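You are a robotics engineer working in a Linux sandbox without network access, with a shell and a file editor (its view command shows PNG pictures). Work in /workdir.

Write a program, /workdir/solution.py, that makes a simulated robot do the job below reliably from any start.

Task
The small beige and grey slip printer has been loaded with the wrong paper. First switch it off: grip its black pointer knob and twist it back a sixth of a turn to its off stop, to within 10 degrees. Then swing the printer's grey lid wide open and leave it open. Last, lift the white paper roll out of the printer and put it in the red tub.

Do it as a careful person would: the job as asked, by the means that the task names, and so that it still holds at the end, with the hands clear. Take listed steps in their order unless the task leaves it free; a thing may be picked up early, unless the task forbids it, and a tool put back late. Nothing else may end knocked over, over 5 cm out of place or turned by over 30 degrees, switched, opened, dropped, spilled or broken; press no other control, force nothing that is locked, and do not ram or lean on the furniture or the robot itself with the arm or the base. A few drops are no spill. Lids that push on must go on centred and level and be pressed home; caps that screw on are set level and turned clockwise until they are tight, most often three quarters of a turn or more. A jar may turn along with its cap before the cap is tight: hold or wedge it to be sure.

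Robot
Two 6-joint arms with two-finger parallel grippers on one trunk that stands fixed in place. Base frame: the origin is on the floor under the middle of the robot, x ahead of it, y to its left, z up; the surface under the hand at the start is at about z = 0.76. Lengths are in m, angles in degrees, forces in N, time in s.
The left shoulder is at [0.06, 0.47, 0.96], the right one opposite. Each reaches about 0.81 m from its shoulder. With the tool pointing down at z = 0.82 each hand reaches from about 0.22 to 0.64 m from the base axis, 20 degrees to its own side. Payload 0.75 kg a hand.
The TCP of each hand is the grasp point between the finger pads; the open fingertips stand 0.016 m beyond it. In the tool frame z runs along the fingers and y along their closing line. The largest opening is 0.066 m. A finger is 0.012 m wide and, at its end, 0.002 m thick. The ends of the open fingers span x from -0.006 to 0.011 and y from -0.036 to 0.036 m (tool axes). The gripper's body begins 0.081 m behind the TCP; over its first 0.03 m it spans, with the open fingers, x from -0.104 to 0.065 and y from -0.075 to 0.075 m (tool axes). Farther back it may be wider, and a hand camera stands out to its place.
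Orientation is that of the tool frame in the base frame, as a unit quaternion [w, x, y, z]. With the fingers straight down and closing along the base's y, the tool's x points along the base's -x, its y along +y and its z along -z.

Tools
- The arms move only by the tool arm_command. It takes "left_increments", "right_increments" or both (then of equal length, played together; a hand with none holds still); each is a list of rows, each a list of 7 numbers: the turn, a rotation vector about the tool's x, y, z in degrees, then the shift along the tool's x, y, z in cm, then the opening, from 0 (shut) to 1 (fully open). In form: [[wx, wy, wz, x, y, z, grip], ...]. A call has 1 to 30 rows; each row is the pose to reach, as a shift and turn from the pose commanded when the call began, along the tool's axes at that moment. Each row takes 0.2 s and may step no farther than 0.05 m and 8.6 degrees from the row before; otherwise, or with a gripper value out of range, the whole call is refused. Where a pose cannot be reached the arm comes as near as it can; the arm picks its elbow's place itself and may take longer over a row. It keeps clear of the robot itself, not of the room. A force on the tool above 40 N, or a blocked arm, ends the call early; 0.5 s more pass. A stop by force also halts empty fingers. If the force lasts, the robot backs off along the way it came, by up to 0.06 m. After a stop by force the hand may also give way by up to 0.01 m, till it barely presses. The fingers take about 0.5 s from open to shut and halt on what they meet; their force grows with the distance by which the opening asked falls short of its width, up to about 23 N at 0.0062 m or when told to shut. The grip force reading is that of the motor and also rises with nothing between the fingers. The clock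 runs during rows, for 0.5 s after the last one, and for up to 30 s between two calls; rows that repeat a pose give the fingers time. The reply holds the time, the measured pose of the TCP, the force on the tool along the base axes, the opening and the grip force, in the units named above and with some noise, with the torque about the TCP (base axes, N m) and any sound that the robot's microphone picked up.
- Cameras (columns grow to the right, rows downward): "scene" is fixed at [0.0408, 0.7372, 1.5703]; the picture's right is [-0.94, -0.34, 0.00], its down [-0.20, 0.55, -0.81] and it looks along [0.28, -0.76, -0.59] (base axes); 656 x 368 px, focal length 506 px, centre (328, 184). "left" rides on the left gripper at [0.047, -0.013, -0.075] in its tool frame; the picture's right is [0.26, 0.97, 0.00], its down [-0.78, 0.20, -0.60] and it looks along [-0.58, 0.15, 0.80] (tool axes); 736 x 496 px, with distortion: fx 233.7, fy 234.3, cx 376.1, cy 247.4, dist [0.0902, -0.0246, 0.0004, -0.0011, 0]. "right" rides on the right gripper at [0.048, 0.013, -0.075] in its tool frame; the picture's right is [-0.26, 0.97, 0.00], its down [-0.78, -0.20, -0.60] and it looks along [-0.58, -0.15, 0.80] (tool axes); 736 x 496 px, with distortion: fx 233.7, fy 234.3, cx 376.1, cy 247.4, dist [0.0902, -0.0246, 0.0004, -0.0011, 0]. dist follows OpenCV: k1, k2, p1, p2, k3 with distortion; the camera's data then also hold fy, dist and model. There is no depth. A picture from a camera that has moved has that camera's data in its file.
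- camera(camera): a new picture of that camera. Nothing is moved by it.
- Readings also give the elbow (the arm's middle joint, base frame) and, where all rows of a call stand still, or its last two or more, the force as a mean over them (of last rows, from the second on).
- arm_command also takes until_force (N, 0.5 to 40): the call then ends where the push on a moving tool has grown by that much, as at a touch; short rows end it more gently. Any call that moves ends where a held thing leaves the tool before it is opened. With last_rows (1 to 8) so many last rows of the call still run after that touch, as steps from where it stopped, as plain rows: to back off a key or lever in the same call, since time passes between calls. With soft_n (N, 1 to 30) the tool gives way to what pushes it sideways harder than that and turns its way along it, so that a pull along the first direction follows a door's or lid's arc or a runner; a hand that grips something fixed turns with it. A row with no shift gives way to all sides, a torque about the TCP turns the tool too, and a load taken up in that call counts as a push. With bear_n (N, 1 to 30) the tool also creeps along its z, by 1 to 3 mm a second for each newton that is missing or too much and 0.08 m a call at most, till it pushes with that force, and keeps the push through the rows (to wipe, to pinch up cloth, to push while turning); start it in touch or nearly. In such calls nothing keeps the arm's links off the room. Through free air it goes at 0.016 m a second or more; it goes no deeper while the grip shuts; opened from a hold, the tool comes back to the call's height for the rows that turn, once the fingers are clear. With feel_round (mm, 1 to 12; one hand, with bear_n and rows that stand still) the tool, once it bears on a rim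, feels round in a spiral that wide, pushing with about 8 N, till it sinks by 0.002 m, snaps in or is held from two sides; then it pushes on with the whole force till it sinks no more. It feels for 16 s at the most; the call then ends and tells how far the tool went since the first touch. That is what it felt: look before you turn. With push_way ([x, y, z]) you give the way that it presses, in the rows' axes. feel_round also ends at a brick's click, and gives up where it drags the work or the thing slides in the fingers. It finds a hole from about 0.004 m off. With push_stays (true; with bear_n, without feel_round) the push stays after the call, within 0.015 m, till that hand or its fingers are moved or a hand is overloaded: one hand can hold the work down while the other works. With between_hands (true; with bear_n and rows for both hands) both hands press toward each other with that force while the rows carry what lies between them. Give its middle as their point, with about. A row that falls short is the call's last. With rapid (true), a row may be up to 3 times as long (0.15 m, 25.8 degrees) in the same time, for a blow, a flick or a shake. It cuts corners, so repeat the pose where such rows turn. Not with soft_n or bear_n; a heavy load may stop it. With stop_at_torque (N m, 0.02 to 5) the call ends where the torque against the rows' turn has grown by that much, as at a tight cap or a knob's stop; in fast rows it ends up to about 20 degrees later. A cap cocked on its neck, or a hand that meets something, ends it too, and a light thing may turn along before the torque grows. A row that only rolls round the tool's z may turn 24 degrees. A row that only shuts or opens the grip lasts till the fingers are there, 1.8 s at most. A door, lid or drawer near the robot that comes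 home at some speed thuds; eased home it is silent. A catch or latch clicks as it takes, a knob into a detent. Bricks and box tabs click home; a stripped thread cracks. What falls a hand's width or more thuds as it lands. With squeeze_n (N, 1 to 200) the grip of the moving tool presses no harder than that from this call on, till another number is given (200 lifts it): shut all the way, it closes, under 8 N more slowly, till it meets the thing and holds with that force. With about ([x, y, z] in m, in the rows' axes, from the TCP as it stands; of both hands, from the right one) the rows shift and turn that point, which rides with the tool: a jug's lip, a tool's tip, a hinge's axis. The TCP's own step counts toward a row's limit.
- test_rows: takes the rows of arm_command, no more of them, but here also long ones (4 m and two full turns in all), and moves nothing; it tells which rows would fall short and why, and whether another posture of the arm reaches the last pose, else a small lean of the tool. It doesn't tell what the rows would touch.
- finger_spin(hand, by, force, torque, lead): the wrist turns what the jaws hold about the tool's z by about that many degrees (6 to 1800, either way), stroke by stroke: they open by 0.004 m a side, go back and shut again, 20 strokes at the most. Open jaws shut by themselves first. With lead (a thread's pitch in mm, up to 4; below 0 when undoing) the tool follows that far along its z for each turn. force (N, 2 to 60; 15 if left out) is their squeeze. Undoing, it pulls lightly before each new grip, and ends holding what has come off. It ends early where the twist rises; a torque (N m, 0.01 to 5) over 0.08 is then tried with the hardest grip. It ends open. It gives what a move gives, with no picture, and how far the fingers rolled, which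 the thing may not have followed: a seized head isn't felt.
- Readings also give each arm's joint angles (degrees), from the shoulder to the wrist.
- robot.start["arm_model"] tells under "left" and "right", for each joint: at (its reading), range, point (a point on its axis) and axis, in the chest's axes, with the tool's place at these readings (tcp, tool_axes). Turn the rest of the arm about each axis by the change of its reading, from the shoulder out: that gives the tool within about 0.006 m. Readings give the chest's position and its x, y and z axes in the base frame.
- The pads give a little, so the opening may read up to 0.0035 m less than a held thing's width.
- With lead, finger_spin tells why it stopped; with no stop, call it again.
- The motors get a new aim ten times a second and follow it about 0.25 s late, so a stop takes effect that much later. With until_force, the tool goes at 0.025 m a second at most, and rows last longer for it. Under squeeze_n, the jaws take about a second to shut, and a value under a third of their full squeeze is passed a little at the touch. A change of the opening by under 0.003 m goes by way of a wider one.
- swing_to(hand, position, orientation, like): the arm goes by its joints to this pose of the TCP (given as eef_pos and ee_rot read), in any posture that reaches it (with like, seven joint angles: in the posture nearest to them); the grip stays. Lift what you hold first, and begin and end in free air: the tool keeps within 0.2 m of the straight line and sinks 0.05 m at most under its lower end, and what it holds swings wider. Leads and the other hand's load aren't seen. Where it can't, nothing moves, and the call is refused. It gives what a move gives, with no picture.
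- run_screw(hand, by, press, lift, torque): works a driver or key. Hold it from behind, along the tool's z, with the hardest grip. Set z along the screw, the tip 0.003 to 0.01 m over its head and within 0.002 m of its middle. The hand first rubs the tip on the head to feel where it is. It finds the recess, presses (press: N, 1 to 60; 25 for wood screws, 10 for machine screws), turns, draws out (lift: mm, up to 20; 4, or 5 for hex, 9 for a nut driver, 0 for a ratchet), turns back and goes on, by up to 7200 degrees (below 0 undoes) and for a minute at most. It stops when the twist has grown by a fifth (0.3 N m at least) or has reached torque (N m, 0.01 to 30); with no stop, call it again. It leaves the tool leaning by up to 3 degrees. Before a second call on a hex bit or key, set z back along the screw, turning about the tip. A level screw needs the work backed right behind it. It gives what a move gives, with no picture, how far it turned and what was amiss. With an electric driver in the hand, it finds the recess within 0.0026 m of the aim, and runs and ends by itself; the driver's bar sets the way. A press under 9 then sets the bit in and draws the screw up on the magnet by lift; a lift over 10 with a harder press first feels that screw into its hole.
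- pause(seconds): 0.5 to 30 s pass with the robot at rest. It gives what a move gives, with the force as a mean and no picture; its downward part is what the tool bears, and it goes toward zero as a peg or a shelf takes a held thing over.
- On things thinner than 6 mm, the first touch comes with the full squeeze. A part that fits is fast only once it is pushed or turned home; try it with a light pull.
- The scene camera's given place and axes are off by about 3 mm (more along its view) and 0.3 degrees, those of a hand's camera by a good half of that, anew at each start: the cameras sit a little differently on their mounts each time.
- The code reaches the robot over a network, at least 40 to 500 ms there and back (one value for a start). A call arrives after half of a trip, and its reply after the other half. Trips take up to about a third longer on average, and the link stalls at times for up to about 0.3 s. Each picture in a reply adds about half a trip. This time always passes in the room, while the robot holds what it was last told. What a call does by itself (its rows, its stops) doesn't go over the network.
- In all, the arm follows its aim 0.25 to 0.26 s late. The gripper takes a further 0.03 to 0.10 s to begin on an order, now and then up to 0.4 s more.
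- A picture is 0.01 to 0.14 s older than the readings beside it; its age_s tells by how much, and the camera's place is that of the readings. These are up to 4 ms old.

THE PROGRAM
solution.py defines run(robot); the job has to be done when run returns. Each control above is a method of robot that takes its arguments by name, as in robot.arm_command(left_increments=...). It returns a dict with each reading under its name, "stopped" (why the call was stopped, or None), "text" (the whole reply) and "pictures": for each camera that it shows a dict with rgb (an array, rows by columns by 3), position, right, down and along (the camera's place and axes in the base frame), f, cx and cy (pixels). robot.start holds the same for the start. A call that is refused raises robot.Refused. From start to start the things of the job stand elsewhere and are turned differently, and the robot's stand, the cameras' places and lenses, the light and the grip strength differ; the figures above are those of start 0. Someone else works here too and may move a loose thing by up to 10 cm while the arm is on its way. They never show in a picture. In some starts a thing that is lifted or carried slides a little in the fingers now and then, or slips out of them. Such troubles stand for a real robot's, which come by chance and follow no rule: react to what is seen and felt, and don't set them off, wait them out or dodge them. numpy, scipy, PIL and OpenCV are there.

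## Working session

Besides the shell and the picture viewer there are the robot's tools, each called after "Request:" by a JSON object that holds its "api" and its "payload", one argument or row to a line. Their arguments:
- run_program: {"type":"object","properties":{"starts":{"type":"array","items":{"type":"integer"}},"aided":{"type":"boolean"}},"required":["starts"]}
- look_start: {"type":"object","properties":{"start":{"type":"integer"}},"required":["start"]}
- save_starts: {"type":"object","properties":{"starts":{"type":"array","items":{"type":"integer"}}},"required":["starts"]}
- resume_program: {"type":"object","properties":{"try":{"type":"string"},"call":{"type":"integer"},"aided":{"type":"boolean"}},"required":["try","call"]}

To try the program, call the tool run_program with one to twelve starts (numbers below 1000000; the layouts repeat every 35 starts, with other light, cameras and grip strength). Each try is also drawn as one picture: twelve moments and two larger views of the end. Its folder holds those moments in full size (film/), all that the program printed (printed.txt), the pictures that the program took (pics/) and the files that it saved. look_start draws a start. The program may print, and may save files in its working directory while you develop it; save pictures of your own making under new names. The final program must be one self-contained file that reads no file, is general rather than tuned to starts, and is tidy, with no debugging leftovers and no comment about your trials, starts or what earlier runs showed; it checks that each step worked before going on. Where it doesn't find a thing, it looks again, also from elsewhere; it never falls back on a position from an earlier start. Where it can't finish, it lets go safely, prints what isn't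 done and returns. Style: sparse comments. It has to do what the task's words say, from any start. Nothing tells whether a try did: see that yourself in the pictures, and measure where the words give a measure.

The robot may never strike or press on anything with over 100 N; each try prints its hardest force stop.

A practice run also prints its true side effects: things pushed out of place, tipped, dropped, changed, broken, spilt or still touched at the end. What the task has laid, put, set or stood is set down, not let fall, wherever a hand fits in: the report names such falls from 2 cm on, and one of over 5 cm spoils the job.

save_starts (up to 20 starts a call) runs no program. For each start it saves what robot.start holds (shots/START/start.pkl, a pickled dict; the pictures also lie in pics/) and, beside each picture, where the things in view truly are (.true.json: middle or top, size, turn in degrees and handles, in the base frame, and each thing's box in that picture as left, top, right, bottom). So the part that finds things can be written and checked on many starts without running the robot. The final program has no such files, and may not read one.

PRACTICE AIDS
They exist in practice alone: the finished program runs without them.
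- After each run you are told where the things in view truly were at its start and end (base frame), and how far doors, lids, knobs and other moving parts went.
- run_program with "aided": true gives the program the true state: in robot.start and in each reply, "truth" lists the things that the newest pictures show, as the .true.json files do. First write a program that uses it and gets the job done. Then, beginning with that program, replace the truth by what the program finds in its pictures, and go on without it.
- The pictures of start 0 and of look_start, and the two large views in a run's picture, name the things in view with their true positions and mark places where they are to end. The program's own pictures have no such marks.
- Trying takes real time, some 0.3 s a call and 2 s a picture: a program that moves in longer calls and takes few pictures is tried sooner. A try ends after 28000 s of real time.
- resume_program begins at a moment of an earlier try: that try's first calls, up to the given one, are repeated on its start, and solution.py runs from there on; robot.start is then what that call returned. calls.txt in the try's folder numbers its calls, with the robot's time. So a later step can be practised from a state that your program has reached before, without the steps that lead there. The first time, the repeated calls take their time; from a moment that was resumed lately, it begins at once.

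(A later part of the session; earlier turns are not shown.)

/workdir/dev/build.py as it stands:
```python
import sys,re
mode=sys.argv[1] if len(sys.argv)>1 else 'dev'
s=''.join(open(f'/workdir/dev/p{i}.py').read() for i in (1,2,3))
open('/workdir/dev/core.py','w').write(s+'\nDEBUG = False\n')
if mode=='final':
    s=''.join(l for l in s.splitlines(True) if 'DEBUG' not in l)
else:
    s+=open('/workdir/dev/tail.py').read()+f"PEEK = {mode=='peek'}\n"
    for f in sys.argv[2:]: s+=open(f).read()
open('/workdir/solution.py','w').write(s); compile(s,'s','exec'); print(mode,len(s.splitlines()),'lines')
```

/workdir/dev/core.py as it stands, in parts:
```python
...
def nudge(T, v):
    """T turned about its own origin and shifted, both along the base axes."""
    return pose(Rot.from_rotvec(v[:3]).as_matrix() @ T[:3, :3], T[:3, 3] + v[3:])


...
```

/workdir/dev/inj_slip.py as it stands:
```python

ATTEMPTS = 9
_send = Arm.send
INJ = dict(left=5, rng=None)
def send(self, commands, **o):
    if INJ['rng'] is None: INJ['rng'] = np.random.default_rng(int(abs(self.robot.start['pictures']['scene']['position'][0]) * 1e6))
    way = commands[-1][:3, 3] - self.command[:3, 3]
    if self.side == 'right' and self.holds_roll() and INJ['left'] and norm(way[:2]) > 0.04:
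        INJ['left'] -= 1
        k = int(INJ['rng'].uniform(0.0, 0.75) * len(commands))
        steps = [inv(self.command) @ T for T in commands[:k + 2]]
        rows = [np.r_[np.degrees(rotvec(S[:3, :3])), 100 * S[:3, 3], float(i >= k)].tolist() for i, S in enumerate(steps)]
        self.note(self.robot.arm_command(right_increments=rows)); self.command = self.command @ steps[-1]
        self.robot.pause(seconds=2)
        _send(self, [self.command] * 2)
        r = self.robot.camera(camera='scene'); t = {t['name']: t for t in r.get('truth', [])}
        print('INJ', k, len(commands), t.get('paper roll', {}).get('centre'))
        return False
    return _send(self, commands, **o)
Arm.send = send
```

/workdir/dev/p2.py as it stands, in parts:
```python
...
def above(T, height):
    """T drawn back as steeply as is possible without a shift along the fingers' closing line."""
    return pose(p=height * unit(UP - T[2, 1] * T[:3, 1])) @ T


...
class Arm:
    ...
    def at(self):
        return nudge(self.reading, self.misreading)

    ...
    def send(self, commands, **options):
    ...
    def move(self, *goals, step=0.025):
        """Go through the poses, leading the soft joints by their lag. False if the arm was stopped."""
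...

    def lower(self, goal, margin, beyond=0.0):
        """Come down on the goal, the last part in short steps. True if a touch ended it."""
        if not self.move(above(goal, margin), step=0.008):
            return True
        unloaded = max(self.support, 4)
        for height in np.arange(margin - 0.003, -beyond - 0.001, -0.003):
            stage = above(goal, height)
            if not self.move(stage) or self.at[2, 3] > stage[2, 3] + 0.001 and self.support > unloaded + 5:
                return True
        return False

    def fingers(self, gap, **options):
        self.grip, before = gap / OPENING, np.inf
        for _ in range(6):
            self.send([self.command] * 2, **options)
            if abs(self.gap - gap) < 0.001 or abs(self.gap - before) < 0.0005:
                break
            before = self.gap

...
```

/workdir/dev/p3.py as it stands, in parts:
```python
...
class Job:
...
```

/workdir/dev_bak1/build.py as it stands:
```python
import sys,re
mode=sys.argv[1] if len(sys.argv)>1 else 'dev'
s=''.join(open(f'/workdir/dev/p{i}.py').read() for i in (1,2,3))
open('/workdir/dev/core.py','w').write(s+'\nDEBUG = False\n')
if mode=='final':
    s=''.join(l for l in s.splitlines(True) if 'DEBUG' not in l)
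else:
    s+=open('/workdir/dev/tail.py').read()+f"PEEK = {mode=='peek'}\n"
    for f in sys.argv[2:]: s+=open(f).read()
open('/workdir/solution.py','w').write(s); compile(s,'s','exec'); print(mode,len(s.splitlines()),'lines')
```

Request:
{"api": "resume_program", "payload": {
  "try": "014_start67",
  "call": 60,
  "aided": true
}}

```text
start 67: the program ran to its end; ended at 193 s after 74 calls; force stops 0; side effects: paper roll was dropped, not set down; paper roll was let fall 11 cm into its place; picture: runs/026_start67/film.png
truly, at the start (base frame, m): printer power switch middle [0.35, -0.07, 0.851], turned to 60.0 degrees (shut 0.0, open 60.0); printer lid middle [0.446, -0.1, 0.845], turned to -0.0 degrees (shut 0.0, open 100.0); paper roll middle [0.43, -0.1, 0.806], turned -90.0 degrees; rejects tub top [0.393, -0.36, 0.763], turned -77.0 degrees; print key middle [0.35, -0.13, 0.844], slid to -0.0 (shut 0.0, open 0.002); slip printer middle [0.373, -0.1, 0.803], turned -90.0 degrees; rejects tub middle [0.393, -0.36, 0.785], turned -77.0 degrees; slip printer plug middle [0.543, 0.085, 0.845], turned -90.0 degrees; barcode reader plug middle [0.543, 0.185, 0.845], turned -90.0 degrees; slip printer cord middle [0.509, 0.03, 0.772]; battery carton middle [0.377, -0.622, 0.954], turned -90.0 degrees; battery carton middle [0.39, -0.625, 0.934], turned -88.0 degrees; carton lid middle [0.486, -0.621, 0.946], turned to 81.9 degrees (shut 0.0, open 175.0); tuck tongue middle [0.501, -0.621, 0.95], turned to 75.4 degrees (shut -20.0, open 90.0); battery carton middle [0.388, -0.629, 0.893], turned -97.0 degrees; box of warranty cards middle [0.66, -0.05, 1.32], turned -84.0 degrees
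truly, at the end (base frame, m): printer power switch middle [0.35, -0.071, 0.851], turned to 0.0 degrees (shut 0.0, open 60.0); printer lid middle [0.521, -0.1, 0.86], turned to 100.0 degrees (shut 0.0, open 100.0); paper roll middle [0.366, -0.358, 0.792], turned 162.0 degrees; rejects tub top [0.393, -0.36, 0.763], turned -77.0 degrees; print key middle [0.35, -0.131, 0.844], slid to -0.0 (shut 0.0, open 0.002); slip printer middle [0.372, -0.101, 0.803], turned -90.0 degrees; slip printer plug middle [0.543, 0.085, 0.845], turned -90.0 degrees; slip printer cord middle [0.508, 0.03, 0.772]; rejects tub middle [0.393, -0.36, 0.785], turned -77.0 degrees; barcode reader plug middle [0.543, 0.185, 0.845], turned -90.0 degrees; box of warranty cards middle [0.66, -0.05, 1.32], turned -84.0 degrees
truly, parts that move: printer power switch turns from 0 (shut) to 60 (open) degrees: 60 at the start, 0 to 60 on the way, 0 at the end; printer lid turns from 0 (shut) to 100 (open) degrees: -0 at the start, -0 to 100 on the way, 100 at the end; print key slides from 0 (shut) to 2 (open) mm: -0 at the start, -0 to -0 on the way, -0 at the end; carton lid turns from 0 (shut) to 175 (open) degrees: 81.9 at the start, 81.9 to 81.9 on the way, 81.9 at the end; tuck tongue turns from -20 (shut) to 90 (open) degrees: 75.4 at the start, 75.4 to 75.4 on the way, 75.4 at the end; dust flap turns from 0 (shut) to 150 (open) degrees: 77 at the start, 77 to 77 on the way, 77 at the end; dust flap turns from 0 (shut) to 150 (open) degrees: 81 at the start, 81 to 81 on the way, 81 at the end; dust flap turns from 0 (shut) to 150 (open) degrees: 83.3 at the start, 83.3 to 83.3 on the way, 83.3 at the end
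Done.
```

Request:
{"api": "resume_program", "payload": {
  "try": "014_start60",
  "call": 61,
  "aided": true
}}

```text
start 60: the program ran to its end; ended at 180 s after 62 calls; force stops 0; side effects: none; picture: runs/027_start60/film.png
truly, at the start (base frame, m): printer power switch middle [0.35, -0.02, 0.851], turned to 60.0 degrees (shut 0.0, open 60.0); printer lid middle [0.446, -0.05, 0.845], turned to -0.0 degrees (shut 0.0, open 100.0); paper roll middle [0.43, -0.05, 0.806], turned -90.0 degrees; rejects tub top [0.273, -0.255, 0.763], turned 92.0 degrees; print key middle [0.35, -0.08, 0.844], slid to -0.0 (shut 0.0, open 0.002); slip printer middle [0.373, -0.05, 0.803], turned -90.0 degrees; slip printer plug middle [0.543, 0.135, 0.845], turned -90.0 degrees; rejects tub middle [0.273, -0.255, 0.785], turned 92.0 degrees; slip printer cord middle [0.509, 0.08, 0.772]; barcode reader plug middle [0.543, 0.235, 0.845], turned -90.0 degrees; battery carton middle [0.377, -0.572, 0.954], turned -90.0 degrees; battery carton middle [0.39, -0.575, 0.934], turned -88.0 degrees
truly, at the end (base frame, m): printer power switch middle [0.35, -0.021, 0.851], turned to 0.0 degrees (shut 0.0, open 60.0); printer lid middle [0.521, -0.05, 0.86], turned to 100.0 degrees (shut 0.0, open 100.0); paper roll middle [0.259, -0.255, 0.797], turned -88.0 degrees; rejects tub top [0.272, -0.255, 0.763], turned 91.0 degrees; print key middle [0.35, -0.081, 0.844], slid to -0.0 (shut 0.0, open 0.002); slip printer middle [0.372, -0.05, 0.803], turned -90.0 degrees; slip printer cord middle [0.508, 0.08, 0.772]; rejects tub middle [0.272, -0.255, 0.785], turned 91.0 degrees; barcode reader plug middle [0.543, 0.235, 0.845], turned -90.0 degrees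; barcode reader cord middle [0.504, 0.316, 0.773]
truly, parts that move: printer power switch turns from 0 (shut) to 60 (open) degrees: 60 at the start, 0 to 60 on the way, 0 at the end; printer lid turns from 0 (shut) to 100 (open) degrees: -0 at the start, -0 to 100 on the way, 100 at the end; print key slides from 0 (shut) to 2 (open) mm: -0 at the start, -0 to -0 on the way, -0 at the end; dust flap turns from 0 (shut) to 150 (open) degrees: 89.3 at the start, 89.3 to 89.3 on the way, 89.3 at the end; dust flap turns from 0 (shut) to 150 (open) degrees: 77 at the start, 77 to 77 on the way, 77 at the end; dust flap turns from 0 (shut) to 150 (open) degrees: 81 at the start, 81 to 81 on the way, 81 at the end; dust flap turns from 0 (shut) to 150 (open) degrees: 83.3 at the start, 83.3 to 83.3 on the way, 83.3 at the end; dust flap turns from 0 (shut) to 150 (open) degrees: 77 at the start, 77 to 83.5 on the way, 83.3 at the end
Done.
```

```bash
cd /workdir; grep -h "GRASP\|PEEK\|SHOWS\|climb\|^TUB\|^ROLL\|HEARD\|stop" runs/026_start67/trace.txt | cut -c1-150 | tr '\n' ';' ; echo; awk '/PEEK roll grip/{f=1} f' runs/026_start67/trace.txt | cut -c1-190 | head -24; for r in 024_start63 025_start55 027_start60; do echo $r; grep -h "GRASP\|PEEK\|SHOWS\|climb\|^TUB\|^ROLL\|HEARD\|stop" runs/$r/trace.txt | cut -c1-42 | tr '\n' ';'; echo; done
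```

```text
TUB [ 0.378 -0.354];   climb 0.37 [ 0.46  -0.287  0.846] [-0.77  0.02 -0.64];ROLL 0.29 [ 0.4239 -0.1047  0.8061];   climb 0.62 [ 0.426 -0.094  0.832] [-0.05  0.73 -0.68];   climb 0.77 [ 0.431 -0.093  0.828] [-0.02  0.72 -0.7 ];GRASP 58 30 [0.98 0.14 0.12] [ 0.13 -0.06 -0.99] -0.005;   climb 0.89 [ 0.433 -0.093  0.829] [-0.01  0.73 -0.69];GRASP 53 30 [0.94 0.25 0.25] [ 0.22  0.15 -0.97] -0.004;   climb 0.85 [ 0.433 -0.093  0.826] [-0.01  0.71 -0.7 ];GRASP 55 30 [0.98 0.14 0.12] [ 0.13 -0.07 -0.99] -0.003;   climb 0.84 [ 0.433 -0.093  0.829] [-0.01  0.72 -0.69];GRASP 54 30 [0.94 0.25 0.25] [ 0.22  0.14 -0.97] -0.004;   climb 0.88 [ 0.432 -0.092  0.826] [-0.01  0.72 -0.69];GRASP 53 30 [0.98 0.13 0.13] [ 0.13 -0.06 -0.99] -0.004;PEEK roll grip gap 0.0644 call 53;PEEK lift end gap 0.0644 call 54;SHOWS 0.86 0.12;PEEK in tub gap 0.0644 call 64;   HEARD thud call 67;TUB [ 0.378 -0.354];   climb 0.95 [ 0.354 -0.351  0.793] [-0.11 -0.03  0.99];
PEEK roll grip gap 0.0644 call 53
    mv 54 t 152.3 rows 16 at [ 0.417 -0.092  0.927] err [-0.2  0.3  0.1 -2.7 -1.  -4.1] F [3.1, 3.6, -8.5] elb 64.1 gap 0.0644 23.5
PEEK lift end gap 0.0644 call 54
    mv 56 t 165.1 rows 57 at [ 0.358 -0.353  0.936] err [ 1.1 -0.9  0.  -0.   0.3  4.8] F [13.1, 6.8, -1.2] elb 116.1 gap 0.0644 24.3
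  PIC 19 right call 57 {'itch': 0.0, ' lid': 100.0, 'roll': [0.37, -0.357, 0.906], ' tub': [0.393, -0.36, 0.785]}
SHOWS 0.86 0.12
    mv 58 t 171.6 rows 28 at [ 0.373 -0.35   0.853] err [ 0.7 -0.2  0.   0.5  2.7  4.9] F [0.4, -0.1, 5.5] elb 127.0 gap 0.0643 23.5
    mv 59 t 172.7 rows 1 at [ 0.373 -0.352  0.845] err [ 0.2 -0.4  0.3  0.8  0.5 -0. ] F [2.3, 1.0, 5.3] elb 127.5 gap 0.0643 23.7
    mv 60 t 173.7 rows 1 at [ 0.372 -0.354  0.841] err [-0.2 -0.1 -0.4 -0.6 -1.  -0.3] F [-3.2, -2.2, 1.3] elb 127.8 gap 0.0643 23.5
    mv 61 t 174.7 rows 1 at [ 0.371 -0.353  0.838] err [-0.   0.2  0.1 -1.1 -0.1 -0.3] F [-4.4, -1.3, 3.2] elb 127.8 gap 0.0643 23.6
    mv 62 t 175.7 rows 1 at [ 0.372 -0.353  0.836] err [-0.   0.2  0.2 -0.3  0.3 -0. ] F [-5.0, -0.9, 2.7] elb 127.8 gap 0.0643 23.4
    mv 63 t 176.7 rows 1 at [ 0.375 -0.353  0.835] err [ 0.1 -0.6 -0.3  2.2  0.4  2.8] F [-4.6, -1.9, 9.0] elb 127.8 gap 0.0644 24.1
    mv 64 t 177.7 rows 1 at [ 0.377 -0.352  0.835] err [ 0.1 -1.3 -0.1  4.8  0.8  5.8] F [1.1, -0.4, 18.9] elb 127.9 gap 0.0644 23.7
PEEK in tub gap 0.0644 call 64
    mv 66 t 181.2 rows 9 at [ 0.371 -0.354  0.932] err [ 0.4  0.1  0.3 -3.4 -1.9 -0.3] F [0.3, 1.6, -11.1] elb 121.2 gap 0.0662 0.0
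   HEARD thud call 67
    mv 67 t 182.6 rows 3 at [ 0.35  -0.346  0.994] err [ 0.3 -0.6  0.1 -1.6 -1.5  2. ] F [-0.1, 0.0, -9.5] elb 109.4 gap 0.0662 0.1
  PIC 20 right call 68 {'itch': 0.0, ' lid': 100.0, 'roll': [0.366, -0.358, 0.792], ' tub': [0.393, -0.36, 0.785]}
   outline 0.77 [ 0.378 -0.354  0.808] 14 [1.5 1.5 0. ]
TUB [ 0.378 -0.354]
   climb 0.95 [ 0.354 -0.351  0.793] [-0.11 -0.03  0.99]
IN 0.95 [-0.023  0.009 -0.015]
    mv 69 t 187.7 rows 11 at [ 0.364 -0.099  0.94 ] err [ 0.8 -1.1  0.1 -0.3  0.4 10.7] F [-8.8, -14.2, -2.5] elb 83.0 gap 0.0662 0.0
    mv 70 t 188.9 rows 2 at [ 0.363 -0.098  0.93 ] err [ 0.  -0.1  0.2 -0.9  1.3  1. ] F [-12.5, -13.7, -3.2] elb 82.5 gap 0.0662 0.1
024_start63
TUB [ 0.418 -0.332];   climb 0.64 [ 0.438 -0.242  0.829] [-0. ;ROLL 0.36 [ 0.4343 -0.1486  0.806 ];   climb 0.76 [ 0.44  -0.243  0.828] [ 0. ;GRASP 51 30 [1.   0.01 0.  ] [ 0.   -0.05 ;   climb 0.87 [ 0.44  -0.241  0.829] [ 0.0;GRASP 33 30 [1.   0.03 0.  ] [ 0.   -0.05 ;   climb 0.87 [ 0.439 -0.241  0.829] [-0.0;GRASP 34 30 [ 1.   -0.02  0.  ] [-0.   -0.;PEEK roll grip gap 0.0634 call 38;PEEK lift end gap 0.0634 call 39;SHOWS 0.67 0.04;TUB [ 0.418 -0.333];PEEK in tub gap 0.0632 call 50;TUB [ 0.416 -0.333];   climb 0.92 [ 0.422 -0.337  0.795] [-0.3;
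025_start55
TUB [ 0.392 -0.311];   climb 0.59 [ 0.426 -0.224  0.823] [-0.1;ROLL 0.39 [ 0.4301 -0.1135  0.806 ];   climb 0.58 [ 0.427 -0.22   0.821] [0.09;GRASP 48 30 [-0.99  0.15  0.  ] [ 0.    0.;   climb 0.69 [ 0.426 -0.215  0.822] [0.1 ;GRASP 31 30 [-0.99  0.15  0.  ] [ 0.    0.;   climb 0.72 [ 0.425 -0.216  0.822] [0.1 ;GRASP 31 30 [-0.99  0.15  0.  ] [ 0.    0.;PEEK roll grip gap 0.063 call 40;PEEK lift end gap 0.062 call 41;SHOWS 0.86 0.12;PEEK in tub gap 0.062 call 50;TUB [ 0.392 -0.312];   climb 0.84 [ 0.402 -0.326  0.794] [ 0.2;
027_start60
TUB [ 0.268 -0.258];   climb 0.67 [ 0.321 -0.164  0.806] [-0.0;ROLL 0.29 [ 0.4244 -0.0571  0.806 ];   climb 0.88 [ 0.323 -0.162  0.797] [ 0.0;GRASP 39 0 [ 0.02  1.   -0.04] [-0.   -0.0;   climb 0.97 [ 0.323 -0.162  0.796] [ 0.0;GRASP 30 0 [ 0.01  1.   -0.01] [-0.   -0.0;   climb 0.96 [ 0.322 -0.161  0.796] [0. 1;GRASP 30 0 [0. 1. 0.] [ 0.  0. -1.] -0.001;PEEK roll grip gap 0.0578 call 38;PEEK lift end gap 0.0578 call 39;SHOWS 0.74 0.17;TUB [ 0.265 -0.26 ];PEEK in tub gap 0.0578 call 52;TUB [ 0.266 -0.258];   climb 0.93 [ 0.254 -0.258  0.798] [ 0.0;
```

```bash
cd /workdir; python - <<'EOF'
p='dev/p2.py'; s=open(p).read()
old=s[s.index('    def lower('):s.index('    def fingers(')]
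new='''    def lower(self, goal, margin, beyond=0.0):
        """Come down on the goal, the last part in short steps; after a touch, ease off."""
        if not self.move(above(goal, margin), step=0.008):
            return
        unloaded = max(self.support, 4)
        for height in np.arange(margin - 0.003, -beyond - 0.001, -0.003):
            stage = above(goal, height)
            if not self.move(stage):
                return
            if self.at[2, 3] > stage[2, 3] + 0.001 and self.support > unloaded + 5:
                self.send([above(self.command, 0.008)])
                return

'''
s=s.replace(old,new); open(p,'w').write(s)
EOF
grep -n "lower(" dev/p3.py; grep -h SHOWS runs/020_*/trace.txt | tr '\n' ';'; python dev/build.py dev dev/x_model.py
```

```text
121:            self.arm.lower(on_blade(self.knob), 0.006)
156:        self.arm.lower(on_tab(0), 0.009)
238:        self.arm.lower(goal, 0.021)
290:        self.arm.lower(goal, 0.018, 0.012)
SHOWS 0.86 0.13;SHOWS 0.66 0.07;SHOWS 0.85 0.12;SHOWS 0.88 0.12;SHOWS 0.86 0.13;SHOWS 0.87 0.09;dev 1015 lines
```

Request:
{"api": "resume_program", "payload": {
  "try": "014_start67",
  "call": 60,
  "aided": true
}}

```text
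start 67: the program ran to its end; ended at 233 s after 107 calls; force stops 0; side effects: none; picture: runs/028_start67/film.png
truly, at the start (base frame, m): printer power switch middle [0.35, -0.07, 0.851], turned to 60.0 degrees (shut 0.0, open 60.0); printer lid middle [0.446, -0.1, 0.845], turned to -0.0 degrees (shut 0.0, open 100.0); paper roll middle [0.43, -0.1, 0.806], turned -90.0 degrees; rejects tub top [0.393, -0.36, 0.763], turned -77.0 degrees; print key middle [0.35, -0.13, 0.844], slid to -0.0 (shut 0.0, open 0.002); slip printer middle [0.373, -0.1, 0.803], turned -90.0 degrees; rejects tub middle [0.393, -0.36, 0.785], turned -77.0 degrees; slip printer plug middle [0.543, 0.085, 0.845], turned -90.0 degrees; barcode reader plug middle [0.543, 0.185, 0.845], turned -90.0 degrees; slip printer cord middle [0.509, 0.03, 0.772]; battery carton middle [0.377, -0.622, 0.954], turned -90.0 degrees; battery carton middle [0.39, -0.625, 0.934], turned -88.0 degrees; carton lid middle [0.486, -0.621, 0.946], turned to 81.9 degrees (shut 0.0, open 175.0); tuck tongue middle [0.501, -0.621, 0.95], turned to 75.4 degrees (shut -20.0, open 90.0); battery carton middle [0.388, -0.629, 0.893], turned -97.0 degrees; box of warranty cards middle [0.66, -0.05, 1.32], turned -84.0 degrees
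truly, at the end (base frame, m): printer power switch middle [0.35, -0.071, 0.851], turned to 0.0 degrees (shut 0.0, open 60.0); printer lid middle [0.521, -0.1, 0.86], turned to 100.0 degrees (shut 0.0, open 100.0); paper roll middle [0.39, -0.362, 0.797], turned -92.0 degrees; rejects tub top [0.393, -0.36, 0.763], turned -77.0 degrees; print key middle [0.35, -0.131, 0.844], slid to -0.0 (shut 0.0, open 0.002); slip printer middle [0.372, -0.101, 0.803], turned -90.0 degrees; slip printer plug middle [0.543, 0.085, 0.845], turned -90.0 degrees; slip printer cord middle [0.508, 0.03, 0.772]; rejects tub middle [0.393, -0.36, 0.785], turned -77.0 degrees; barcode reader plug middle [0.543, 0.185, 0.845], turned -90.0 degrees; box of warranty cards middle [0.66, -0.05, 1.32], turned -84.0 degrees; barcode reader cord middle [0.504, 0.266, 0.773]
truly, parts that move: printer power switch turns from 0 (shut) to 60 (open) degrees: 60 at the start, 0 to 60 on the way, 0 at the end; printer lid turns from 0 (shut) to 100 (open) degrees: -0 at the start, -0 to 100 on the way, 100 at the end; print key slides from 0 (shut) to 2 (open) mm: -0 at the start, -0 to -0 on the way, -0 at the end; carton lid turns from 0 (shut) to 175 (open) degrees: 81.9 at the start, 81.9 to 81.9 on the way, 81.9 at the end; tuck tongue turns from -20 (shut) to 90 (open) degrees: 75.4 at the start, 75.4 to 75.4 on the way, 75.4 at the end; dust flap turns from 0 (shut) to 150 (open) degrees: 77 at the start, 77 to 77 on the way, 77 at the end; dust flap turns from 0 (shut) to 150 (open) degrees: 81 at the start, 81 to 81 on the way, 81 at the end; dust flap turns from 0 (shut) to 150 (open) degrees: 83.3 at the start, 83.3 to 83.3 on the way, 83.3 at the end
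Trouble: what the fingers held slipped out; Done.
```

```bash
cd /workdir; grep -B14 -A8 -m1 "PEEK roll grip" runs/028_start67/trace.txt | cut -c1-180; grep -B10 -m1 "PEEK roll grip" runs/026_start67/trace.txt | cut -c1-180
```

```text
    mv 40 t 135.2 rows 3 at [ 0.416 -0.1    0.889] err [-0.7  0.5 -0.1 -1.2 -3.2 -3.3] F [13.1, 15.9, -2.4] elb 83.5 gap 0.0659 0.0
    mv 41 t 136.2 rows 1 at [ 0.419 -0.097  0.894] err [ 0.4 -0.3  0.3  1.  -0.4  1.3] F [8.3, 10.0, -3.2] elb 83.6 gap 0.0659 0.0
  PIC 18 right call 42 {'itch': 0.0, ' lid': 100.0, 'roll': [0.439, -0.096, 0.829], 'nter': [0.372, -0.101, 0.803], ' tub': [0.393, -0.36, 0.785]}
   climb 0.85 [ 0.432 -0.092  0.827] [ 0.01 -0.71  0.7 ]
GRASP 53 30 [0.98 0.13 0.12] [ 0.13 -0.07 -0.99] -0.004
    mv 43 t 138.9 rows 4 at [ 0.426 -0.087  0.886] err [ 0.3 -0.1  0.1  0.3  2.5  4.4] F [-13.2, -17.3, -2.4] elb 65.0 gap 0.0659 0.0
    mv 44 t 139.9 rows 1 at [ 0.424 -0.09   0.879] err [-0.   0.  -0.4 -1.6 -0.3  0.4] F [2.8, 3.2, 5.8] elb 66.4 gap 0.0659 0.1
    mv 45 t 140.9 rows 1 at [ 0.426 -0.089  0.876] err [ 0.1 -0.2  0.1 -0.3  0.2  0.7] F [-6.1, -6.3, 2.4] elb 66.4 gap 0.0659 0.2
    mv 46 t 141.9 rows 1 at [ 0.427 -0.091  0.872] err [ 0.   0.1  0.1  0.6 -1.1 -0.6] F [-14.0, -15.4, -0.7] elb 66.2 gap 0.0659 0.0
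    mv 47 t 142.8 rows 1 at [ 0.428 -0.09   0.87 ] err [-0.1  0.1  0.1  1.1 -0.3  0.2] F [-12.5, -15.4, 1.0] elb 65.9 gap 0.0659 0.0
    mv 48 t 143.8 rows 1 at [ 0.428 -0.089  0.867] err [ 0.2 -0.2  0.1  1.4  0.6  0.6] F [4.0, 2.9, 5.0] elb 66.3 gap 0.0659 0.0
    mv 49 t 144.8 rows 1 at [ 0.427 -0.09   0.862] err [-0.3  0.2 -0.4 -0.1 -0.7 -0.9] F [-12.0, -12.8, 0.4] elb 66.3 gap 0.0659 0.0
    mv 50 t 145.8 rows 1 at [ 0.428 -0.09   0.861] err [-0.4  0.2  0.2  0.1 -0.3  1. ] F [-2.7, -4.7, 4.8] elb 66.3 gap 0.0659 0.1
    mv 51 t 146.8 rows 1 at [ 0.428 -0.089  0.859] err [ 0.4 -0.4  0.3 -0.3  3.4  0. ] F [9.8, 12.1, 2.8] elb 66.8 gap 0.0659 0.2
PEEK roll grip gap 0.0642 call 53
    mv 54 t 153.0 rows 16 at [ 0.417 -0.092  0.929] err [-0.2  0.4 -0.1 -2.1 -1.3 -2.7] F [-0.3, -1.3, -9.1] elb 64.8 gap 0.0642 23.7
PEEK lift end gap 0.0642 call 54
 stop 55 ['stopped in row 17 (right hand): the held thing left the tool; the commanded pose is now the measured one'] [-5.1, -6.8, -0.1] 0.0
    mv 55 t 156.9 rows 57 at [ 0.418 -0.142  0.936] err [  2.9  -5.9 -52.5  61.5 211.7   5.8] F [-5.1, -6.8, -0.1] elb 77.5 gap 0.0 17.0
Trouble: what the fingers held slipped out
    mv 57 t 159.9 rows 5 at [ 0.415 -0.142  0.984] err [-0.6  0.8 -0.5  1.4  2.1 -8. ] F [-0.1, 0.3, -8.0] elb 70.6 gap 0.0201 0.0
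    mv 59 t 164.1 rows 11 at [ 0.35  -0.338  0.996] err [ 0.9 -0.8 -0.1  0.3  5.8  3.8] F [12.1, 7.3, 0.4] elb 108.7 gap 0.0659 0.1
    mv 60 t 165.1 rows 1 at [ 0.349 -0.347  0.991] err [ 0.1 -0.1 -0.1 -1.1 -2.7 -0.5] F [1.9, 0.7, 3.3] elb 109.6 gap 0.0659 0.0
GRASP 53 30 [0.98 0.13 0.13] [ 0.13 -0.06 -0.99] -0.004
    mv 43 t 138.1 rows 3 at [ 0.426 -0.089  0.886] err [ 0.2 -0.5 -0.2  0.7  0.8  5.4] F [-13.5, -17.1, -2.0] elb 66.4 gap 0.0659 0.0
    mv 44 t 139.1 rows 1 at [ 0.425 -0.088  0.879] err [ 0.4 -0.2  0.3 -0.6  1.5  1. ] F [2.3, 4.3, 5.1] elb 66.7 gap 0.0659 0.1
    mv 45 t 140.1 rows 1 at [ 0.425 -0.089  0.875] err [ 0.1 -0.  -0.1 -0.7  0.5  0.4] F [1.1, 1.7, 4.7] elb 66.7 gap 0.0659 0.2
    mv 46 t 141.1 rows 1 at [ 0.426 -0.091  0.871] err [-0.3  0.1 -0.  -0.1 -1.  -1. ] F [-6.0, -6.4, 1.9] elb 66.8 gap 0.0659 0.0
    mv 47 t 142.1 rows 1 at [ 0.427 -0.091  0.867] err [-0.4  0.2 -0.  -0.  -1.1 -1.2] F [-8.4, -8.7, 3.1] elb 66.8 gap 0.0659 0.1
    mv 48 t 143.1 rows 1 at [ 0.428 -0.089  0.866] err [ 0.  -0.   0.   0.7  0.2  0.6] F [-4.9, -4.6, 2.9] elb 66.8 gap 0.0659 0.1
    mv 49 t 144.2 rows 1 at [ 0.428 -0.088  0.865] err [ 0.4 -0.2 -0.1  1.1  1.2  2.2] F [1.2, 1.3, 4.6] elb 66.8 gap 0.0659 0.1
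    mv 50 t 145.1 rows 1 at [ 0.429 -0.089  0.861] err [ 0.1 -0.2  0.1  1.1  0.7  1.1] F [1.9, 2.7, 6.2] elb 67.1 gap 0.0659 0.2
    mv 51 t 146.1 rows 1 at [ 0.429 -0.09   0.859] err [-0.1  0.1  0.2 -0.7  1.8  1. ] F [2.2, 4.0, 1.0] elb 67.5 gap 0.0659 0.0
PEEK roll grip gap 0.0644 call 53
```

```bash
cd /workdir; sed -i 's/left=5/left=3/; s/ATTEMPTS = 9/ATTEMPTS = 8/; s/uniform(0.0, 0.75) \* len(commands))/uniform(0.0, 0.65) * min(len(commands), 28))/' dev/inj_slip.py; python dev/build.py dev dev/inj_slip.py
```

```text
dev 1029 lines
```

Request:
{"api": "run_program", "payload": {
  "starts": [73,74,75,76,77],
  "aided": true
}}

```text
start 73: the program ran to its end; ended at 384 s after 244 calls; force stops 0; side effects: none; picture: runs/029_start73/film.png
truly, at the start (base frame, m): printer power switch middle [0.35, -0.12, 0.851], turned to 60.0 degrees (shut 0.0, open 60.0); printer lid middle [0.446, -0.15, 0.845], turned to -0.0 degrees (shut 0.0, open 100.0); paper roll middle [0.43, -0.15, 0.806], turned -90.0 degrees; rejects tub top [0.387, -0.349, 0.763], turned 120.0 degrees; print key middle [0.35, -0.18, 0.844], slid to -0.0 (shut 0.0, open 0.002); rejects tub middle [0.387, -0.349, 0.785], turned 120.0 degrees; battery carton middle [0.377, -0.672, 0.954], turned -90.0 degrees; box of anti-static bags middle [0.67, 0.3, 1.325], turned -82.0 degrees; slip printer middle [0.372, -0.15, 0.803], turned -90.0 degrees
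truly, at the end (base frame, m): printer power switch middle [0.35, -0.12, 0.851], turned to 0.0 degrees (shut 0.0, open 60.0); printer lid middle [0.521, -0.15, 0.86], turned to 100.0 degrees (shut 0.0, open 100.0); paper roll middle [0.391, -0.357, 0.797], turned 1.0 degrees; rejects tub top [0.385, -0.351, 0.763], turned 120.0 degrees; print key middle [0.35, -0.18, 0.844], slid to -0.0 (shut 0.0, open 0.002); slip printer middle [0.372, -0.15, 0.803], turned -90.0 degrees; slip printer plug middle [0.543, 0.035, 0.845], turned -90.0 degrees; rejects tub middle [0.385, -0.351, 0.785], turned 120.0 degrees; slip printer cord middle [0.509, -0.02, 0.772]; barcode reader plug middle [0.543, 0.135, 0.845], turned -90.0 degrees; box of anti-static bags middle [0.67, 0.3, 1.325], turned -82.0 degrees; barcode reader cord middle [0.504, 0.216, 0.773]; box of warranty cards middle [0.66, -0.1, 1.32], turned -84.0 degrees
truly, parts that move: printer power switch turns from 0 (shut) to 60 (open) degrees: 60 at the start, -0 to 60 on the way, 0 at the end; printer lid turns from 0 (shut) to 100 (open) degrees: -0 at the start, -0 to 100 on the way, 100 at the end; print key slides from 0 (shut) to 2 (open) mm: -0 at the start, -0 to -0 on the way, -0 at the end; dust flap turns from 0 (shut) to 150 (open) degrees: 77 at the start, 77 to 77 on the way, 77 at the end; dust flap turns from 0 (shut) to 150 (open) degrees: 81 at the start, 81 to 81 on the way, 81 at the end; dust flap turns from 0 (shut) to 150 (open) degrees: 83.3 at the start, 83.3 to 83.3 on the way, 83.3 at the end; dust flap turns from 0 (shut) to 150 (open) degrees: 77 at the start, 77 to 91.2 on the way, 77 at the end; carton lid turns from 0 (shut) to 175 (open) degrees: 84.3 at the start, 80.5 to 85.4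 on the way, 81.9 at the end
INJ 1 11 [0.436, -0.146, 0.829]; Trouble: what the fingers held slipped out; INJ 16 61 [0.436, -0.149, 0.816]; Trouble: what the fingers held slipped out; Trouble: the fingers missed the roll; INJ 7 24 [0.587, -0.25, 0.794]; Trouble: what the fingers held slipped out; Done.

start 74: the program ran to its end; ended at 146 s after 99 calls; force stops 0; side effects: paper roll was dropped, not set down; paper roll was let fall 10 cm into its place; picture: runs/029_start74/film.png
truly, at the start (base frame, m): printer power switch middle [0.35, -0.07, 0.851], turned to 60.0 degrees (shut 0.0, open 60.0); printer lid middle [0.446, -0.1, 0.845], turned to -0.0 degrees (shut 0.0, open 100.0); paper roll middle [0.43, -0.1, 0.806], turned -90.0 degrees; rejects tub top [0.29, -0.317, 0.763], turned -72.0 degrees; print key middle [0.35, -0.13, 0.844], slid to -0.0 (shut 0.0, open 0.002); rejects tub middle [0.29, -0.317, 0.785], turned -72.0 degrees; slip printer middle [0.373, -0.1, 0.803], turned -90.0 degrees; box of warranty cards middle [0.66, -0.05, 1.32], turned -84.0 degrees
truly, at the end (base frame, m): printer power switch middle [0.35, -0.07, 0.851], turned to 0.0 degrees (shut 0.0, open 60.0); printer lid middle [0.521, -0.1, 0.86], turned to 100.0 degrees (shut 0.0, open 100.0); paper roll middle [0.271, -0.341, 0.797], turned -68.0 degrees; rejects tub top [0.285, -0.32, 0.763], turned -71.0 degrees; print key middle [0.35, -0.13, 0.844], slid to -0.0 (shut 0.0, open 0.002); slip printer middle [0.372, -0.1, 0.803], turned -90.0 degrees; slip printer plug middle [0.543, 0.085, 0.845], turned -90.0 degrees; slip printer cord middle [0.509, 0.03, 0.772]; rejects tub middle [0.285, -0.32, 0.785], turned -71.0 degrees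; barcode reader plug middle [0.543, 0.185, 0.845], turned -90.0 degrees; box of warranty cards middle [0.66, -0.05, 1.32], turned -84.0 degrees; barcode reader cord middle [0.504, 0.266, 0.773]
truly, parts that move: printer power switch turns from 0 (shut) to 60 (open) degrees: 60 at the start, -0 to 60 on the way, 0 at the end; printer lid turns from 0 (shut) to 100 (open) degrees: -0 at the start, -0 to 100 on the way, 100 at the end; print key slides from 0 (shut) to 2 (open) mm: -0 at the start, -0 to -0 on the way, -0 at the end; dust flap turns from 0 (shut) to 150 (open) degrees: 77 at the start, 77 to 77 on the way, 77 at the end; dust flap turns from 0 (shut) to 150 (open) degrees: 81 at the start, 81 to 81 on the way, 81 at the end; carton lid turns from 0 (shut) to 175 (open) degrees: 81.9 at the start, 81.9 to 81.9 on the way, 81.9 at the end; tuck tongue turns from -20 (shut) to 90 (open) degrees: 75.4 at the start, 75.4 to 75.4 on the way, 75.4 at the end; dust flap turns from 0 (shut) to 150 (open) degrees: 83.3 at the start, 83.3 to 83.3 on the way, 83.3 at the end
INJ 7 14 [0.394, -0.237, 0.794]; Trouble: what the fingers held slipped out; INJ 5 9 [0.271, -0.341, 0.797]; Trouble: what the fingers held slipped out; Done.

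start 75: the program ran to its end; ended at 387 s after 237 calls; force stops 0; side effects: none; picture: runs/029_start75/film.png
truly, at the start (base frame, m): printer power switch middle [0.35, -0.02, 0.851], turned to 60.0 degrees (shut 0.0, open 60.0); printer lid middle [0.446, -0.05, 0.845], turned to -0.0 degrees (shut 0.0, open 100.0); paper roll middle [0.43, -0.05, 0.806], turned -90.0 degrees; rejects tub top [0.387, -0.314, 0.763], turned -166.0 degrees; print key middle [0.35, -0.08, 0.844], slid to -0.0 (shut 0.0, open 0.002); slip printer middle [0.372, -0.05, 0.803], turned -90.0 degrees; rejects tub middle [0.387, -0.314, 0.785], turned -166.0 degrees; slip printer plug middle [0.543, 0.135, 0.845], turned -90.0 degrees; slip printer cord middle [0.509, 0.08, 0.772]; barcode reader plug middle [0.543, 0.235, 0.845], turned -90.0 degrees; dust flap middle [0.485, -0.518, 0.955], turned to 89.3 degrees (shut 0.0, open 150.0); dust flap middle [0.496, -0.52, 0.935], turned to 77.0 degrees (shut 0.0, open 150.0); battery carton middle [0.377, -0.572, 0.954], turned -90.0 degrees; battery carton middle [0.39, -0.575, 0.934], turned -88.0 degrees; box of warranty cards middle [0.66, 0.0, 1.32], turned -84.0 degrees; battery carton middle [0.388, -0.579, 0.893], turned -97.0 degrees
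truly, at the end (base frame, m): printer power switch middle [0.35, -0.02, 0.851], turned to 0.0 degrees (shut 0.0, open 60.0); printer lid middle [0.521, -0.049, 0.86], turned to 100.0 degrees (shut 0.0, open 100.0); paper roll middle [0.388, -0.32, 0.797], turned -90.0 degrees; rejects tub top [0.383, -0.325, 0.763], turned -166.0 degrees; print key middle [0.35, -0.08, 0.844], slid to -0.0 (shut 0.0, open 0.002); slip printer middle [0.372, -0.05, 0.803], turned -90.0 degrees; slip printer plug middle [0.543, 0.135, 0.845], turned -90.0 degrees; slip printer cord middle [0.509, 0.081, 0.772]; rejects tub middle [0.383, -0.325, 0.785], turned -166.0 degrees; barcode reader plug middle [0.543, 0.235, 0.845], turned -90.0 degrees; box of warranty cards middle [0.66, 0.0, 1.32], turned -84.0 degrees; barcode reader cord middle [0.504, 0.316, 0.773]
truly, parts that move: printer power switch turns from 0 (shut) to 60 (open) degrees: 60 at the start, -0 to 60 on the way, 0 at the end; printer lid turns from 0 (shut) to 100 (open) degrees: -0 at the start, -0 to 100 on the way, 100 at the end; print key slides from 0 (shut) to 2 (open) mm: -0 at the start, -0 to -0 on the way, -0 at the end; dust flap turns from 0 (shut) to 150 (open) degrees: 89.3 at the start, 89.3 to 89.3 on the way, 89.3 at the end; dust flap turns from 0 (shut) to 150 (open) degrees: 77 at the start, 77 to 77 on the way, 77 at the end; dust flap turns from 0 (shut) to 150 (open) degrees: 83.3 at the start, 83.3 to 83.3 on the way, 83.3 at the end; carton lid turns from 0 (shut) to 175 (open) degrees: 81.9 at the start, 81.9 to 81.9 on the way, 81.9 at the end; dust flap turns from 0 (shut) to 150 (open) degrees: 77 at the start, 77 to 89.3 on the way, 81.4 at the end
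INJ 4 13 [0.399, -0.186, 0.789]; Trouble: what the fingers held slipped out; INJ 4 16 [0.421, -0.204, 0.794]; Trouble: what the fingers held slipped out; INJ 0 8 [0.421, -0.203, 0.794]; Trouble: what the fingers held slipped out; Trouble: the fingers missed the roll; Done.

start 76: the program ran to its end; ended at 281 s after 183 calls; force stops 0; side effects: none; picture: runs/029_start76/film.png
truly, at the start (base frame, m): printer power switch middle [0.35, -0.02, 0.851], turned to 60.0 degrees (shut 0.0, open 60.0); printer lid middle [0.446, -0.05, 0.845], turned to -0.0 degrees (shut 0.0, open 100.0); paper roll middle [0.43, -0.05, 0.806], turned -90.0 degrees; rejects tub top [0.285, -0.344, 0.763], turned -87.0 degrees; print key middle [0.35, -0.08, 0.844], slid to -0.0 (shut 0.0, open 0.002); slip printer middle [0.372, -0.05, 0.803], turned -90.0 degrees; slip printer plug middle [0.543, 0.135, 0.845], turned -90.0 degrees; rejects tub middle [0.285, -0.344, 0.785], turned -87.0 degrees; slip printer cord middle [0.509, 0.08, 0.772]; barcode reader plug middle [0.543, 0.235, 0.845], turned -90.0 degrees; dust flap middle [0.485, -0.518, 0.955], turned to 89.3 degrees (shut 0.0, open 150.0); battery carton middle [0.377, -0.572, 0.954], turned -90.0 degrees; dust flap middle [0.496, -0.52, 0.935], turned to 77.0 degrees (shut 0.0, open 150.0); box of warranty cards middle [0.66, 0.0, 1.32], turned -84.0 degrees; battery carton middle [0.39, -0.575, 0.934], turned -88.0 degrees
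truly, at the end (base frame, m): printer power switch middle [0.349, -0.021, 0.851], turned to 0.0 degrees (shut 0.0, open 60.0); printer lid middle [0.521, -0.049, 0.86], turned to 100.0 degrees (shut 0.0, open 100.0); paper roll middle [0.277, -0.353, 0.792], turned -120.0 degrees; rejects tub top [0.285, -0.344, 0.763], turned -87.0 degrees; print key middle [0.35, -0.081, 0.844], slid to -0.0 (shut 0.0, open 0.002); slip printer middle [0.372, -0.05, 0.803], turned -89.0 degrees; slip printer plug middle [0.543, 0.135, 0.845], turned -90.0 degrees; slip printer cord middle [0.508, 0.081, 0.772]; barcode reader plug middle [0.543, 0.235, 0.845], turned -90.0 degrees; rejects tub middle [0.285, -0.344, 0.785], turned -87.0 degrees; barcode reader cord middle [0.504, 0.316, 0.773]; box of warranty cards middle [0.66, 0.0, 1.32], turned -84.0 degrees
truly, parts that move: printer power switch turns from 0 (shut) to 60 (open) degrees: 60 at the start, -0 to 60 on the way, 0 at the end; printer lid turns from 0 (shut) to 100 (open) degrees: -0 at the start, -0 to 100 on the way, 100 at the end; print key slides from 0 (shut) to 2 (open) mm: -0 at the start, -0 to -0 on the way, -0 at the end; dust flap turns from 0 (shut) to 150 (open) degrees: 89.3 at the start, 89.3 to 89.3 on the way, 89.3 at the end; dust flap turns from 0 (shut) to 150 (open) degrees: 77 at the start, 77 to 77 on the way, 77 at the end; dust flap turns from 0 (shut) to 150 (open) degrees: 81 at the start, 81 to 81 on the way, 81 at the end; dust flap turns from 0 (shut) to 150 (open) degrees: 83.3 at the start, 83.3 to 83.3 on the way, 83.3 at the end; carton lid turns from 0 (shut) to 175 (open) degrees: 81.9 at the start, 81.9 to 81.9 on the way, 81.9 at the end
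INJ 9 17 [0.375, -0.231, 0.794]; Trouble: what the fingers held slipped out; INJ 4 9 [0.391, -0.188, 0.789]; Trouble: what the fingers held slipped out; INJ 3 25 [0.391, -0.213, 0.789]; Trouble: what the fingers held slipped out; Done.

start 77: the program ran to its end; ended at 176 s after 111 calls; force stops 0; side effects: paper roll was dropped, not set down; paper roll was let fall 9 cm into its place; picture: runs/029_start77/film.png
truly, at the start (base frame, m): printer power switch middle [0.35, -0.07, 0.851], turned to 60.0 degrees (shut 0.0, open 60.0); printer lid middle [0.446, -0.1, 0.845], turned to -0.0 degrees (shut 0.0, open 100.0); paper roll middle [0.43, -0.1, 0.806], turned -90.0 degrees; rejects tub top [0.368, -0.297, 0.763], turned -88.0 degrees; print key middle [0.35, -0.13, 0.844], slid to -0.0 (shut 0.0, open 0.002); rejects tub middle [0.368, -0.297, 0.785], turned -88.0 degrees; slip printer middle [0.372, -0.1, 0.803], turned -90.0 degrees; slip printer plug middle [0.543, 0.085, 0.845], turned -90.0 degrees; dust flap middle [0.485, -0.568, 0.955], turned to 89.3 degrees (shut 0.0, open 150.0); dust flap middle [0.496, -0.57, 0.935], turned to 77.0 degrees (shut 0.0, open 150.0); barcode reader plug middle [0.543, 0.185, 0.845], turned -90.0 degrees; battery carton middle [0.377, -0.622, 0.954], turned -90.0 degrees; slip printer cord middle [0.509, 0.03, 0.772]; battery carton middle [0.39, -0.625, 0.934], turned -88.0 degrees; dust flap middle [0.502, -0.59, 0.894], turned to 83.3 degrees (shut 0.0, open 150.0); carton lid middle [0.486, -0.622, 0.946], turned to 81.9 degrees (shut 0.0, open 175.0)
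truly, at the end (base frame, m): printer power switch middle [0.35, -0.07, 0.851], turned to 0.0 degrees (shut 0.0, open 60.0); printer lid middle [0.521, -0.1, 0.86], turned to 100.0 degrees (shut 0.0, open 100.0); paper roll middle [0.36, -0.313, 0.792], turned 83.0 degrees; rejects tub top [0.367, -0.3, 0.763], turned -89.0 degrees; print key middle [0.35, -0.13, 0.844], slid to -0.0 (shut 0.0, open 0.002); slip printer middle [0.372, -0.1, 0.803], turned -90.0 degrees; rejects tub middle [0.367, -0.3, 0.785], turned -89.0 degrees; slip printer plug middle [0.543, 0.085, 0.845], turned -90.0 degrees; slip printer cord middle [0.509, 0.031, 0.772]; barcode reader plug middle [0.543, 0.185, 0.845], turned -90.0 degrees; box of warranty cards middle [0.66, -0.05, 1.32], turned -84.0 degrees; barcode reader cord middle [0.504, 0.266, 0.773]
truly, parts that move: printer power switch turns from 0 (shut) to 60 (open) degrees: 60 at the start, -0 to 60 on the way, 0 at the end; printer lid turns from 0 (shut) to 100 (open) degrees: -0 at the start, -0 to 100 on the way, 100 at the end; print key slides from 0 (shut) to 2 (open) mm: -0 at the start, -0 to -0 on the way, -0 at the end; dust flap turns from 0 (shut) to 150 (open) degrees: 89.3 at the start, 89.3 to 89.3 on the way, 89.3 at the end; dust flap turns from 0 (shut) to 150 (open) degrees: 77 at the start, 77 to 77 on the way, 77 at the end; dust flap turns from 0 (shut) to 150 (open) degrees: 83.3 at the start, 83.3 to 83.3 on the way, 83.3 at the end; carton lid turns from 0 (shut) to 175 (open) degrees: 81.9 at the start, 81.9 to 81.9 on the way, 81.9 at the end; tuck tongue turns from -20 (shut) to 90 (open) degrees: 75.4 at the start, 75.4 to 75.4 on the way, 75.4 at the end
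INJ 2 10 [0.461, -0.148, 0.854]; Trouble: what the fingers held slipped out; INJ 6 10 [0.36, -0.313, 0.792]; Trouble: what the fingers held slipped out; Done.
```

```bash
cd /workdir; cat > dev/inj_move.py <<'EOF'

INJ = dict(rng=None, done=set())
def once(job, name):
    if INJ['rng'] is None: INJ['rng'] = np.random.default_rng(int(abs(job.robot.start['pictures']['scene']['position'][0]) * 1e6))
    if name in INJ['done']: return False
    INJ['done'].add(name); return True
def shifted(T, name, turn):
    g = INJ['rng']; a, d, t = g.uniform(0, 6.28), g.uniform(0.02, 0.1), g.uniform(-turn, turn)
    print('INJ', name, round(1000 * d * np.cos(a)), round(1000 * d * np.sin(a)), round(t))
    return nudge(T, np.r_[0, 0, np.radians(t), d * np.cos(a), d * np.sin(a), 0])
_twist, _lift, _pick, _move = Job.twist_knob, Job.lift_lid, Job.pick_roll, Arm.move
def twist_knob(self):
    if once(self, 'p1'): self.printer = shifted(self.printer, 'printer', 15)
    elif once(self, 'k'): INJ['cut'] = (15, 6)
    _twist(self)
def lift_lid(self):
    if once(self, 'l'): INJ['cut'] = (27, int(INJ['rng'].integers(18, 23)))
    _lift(self)
def pick_roll(self):
    if once(self, 'p2'): self.printer = shifted(self.printer, 'printer', 15)
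    _pick(self)
    if once(self, 't'): self.tub = shifted(self.tub, 'tub', 30)
def move(self, *goals, **o):
    if len(goals) == INJ.get('cut', (0, 0))[0]:
        goals = goals[:INJ.pop('cut')[1]]; print('INJ cut', len(goals))
    return _move(self, *goals, **o)
Job.twist_knob, Job.lift_lid, Job.pick_roll, Arm.move = twist_knob, lift_lid, pick_roll, move
EOF
sed -i 's/\[:500\])/[:700])/' dev/tail.py; python dev/build.py dev dev/inj_move.py
```

```text
dev 1036 lines
```

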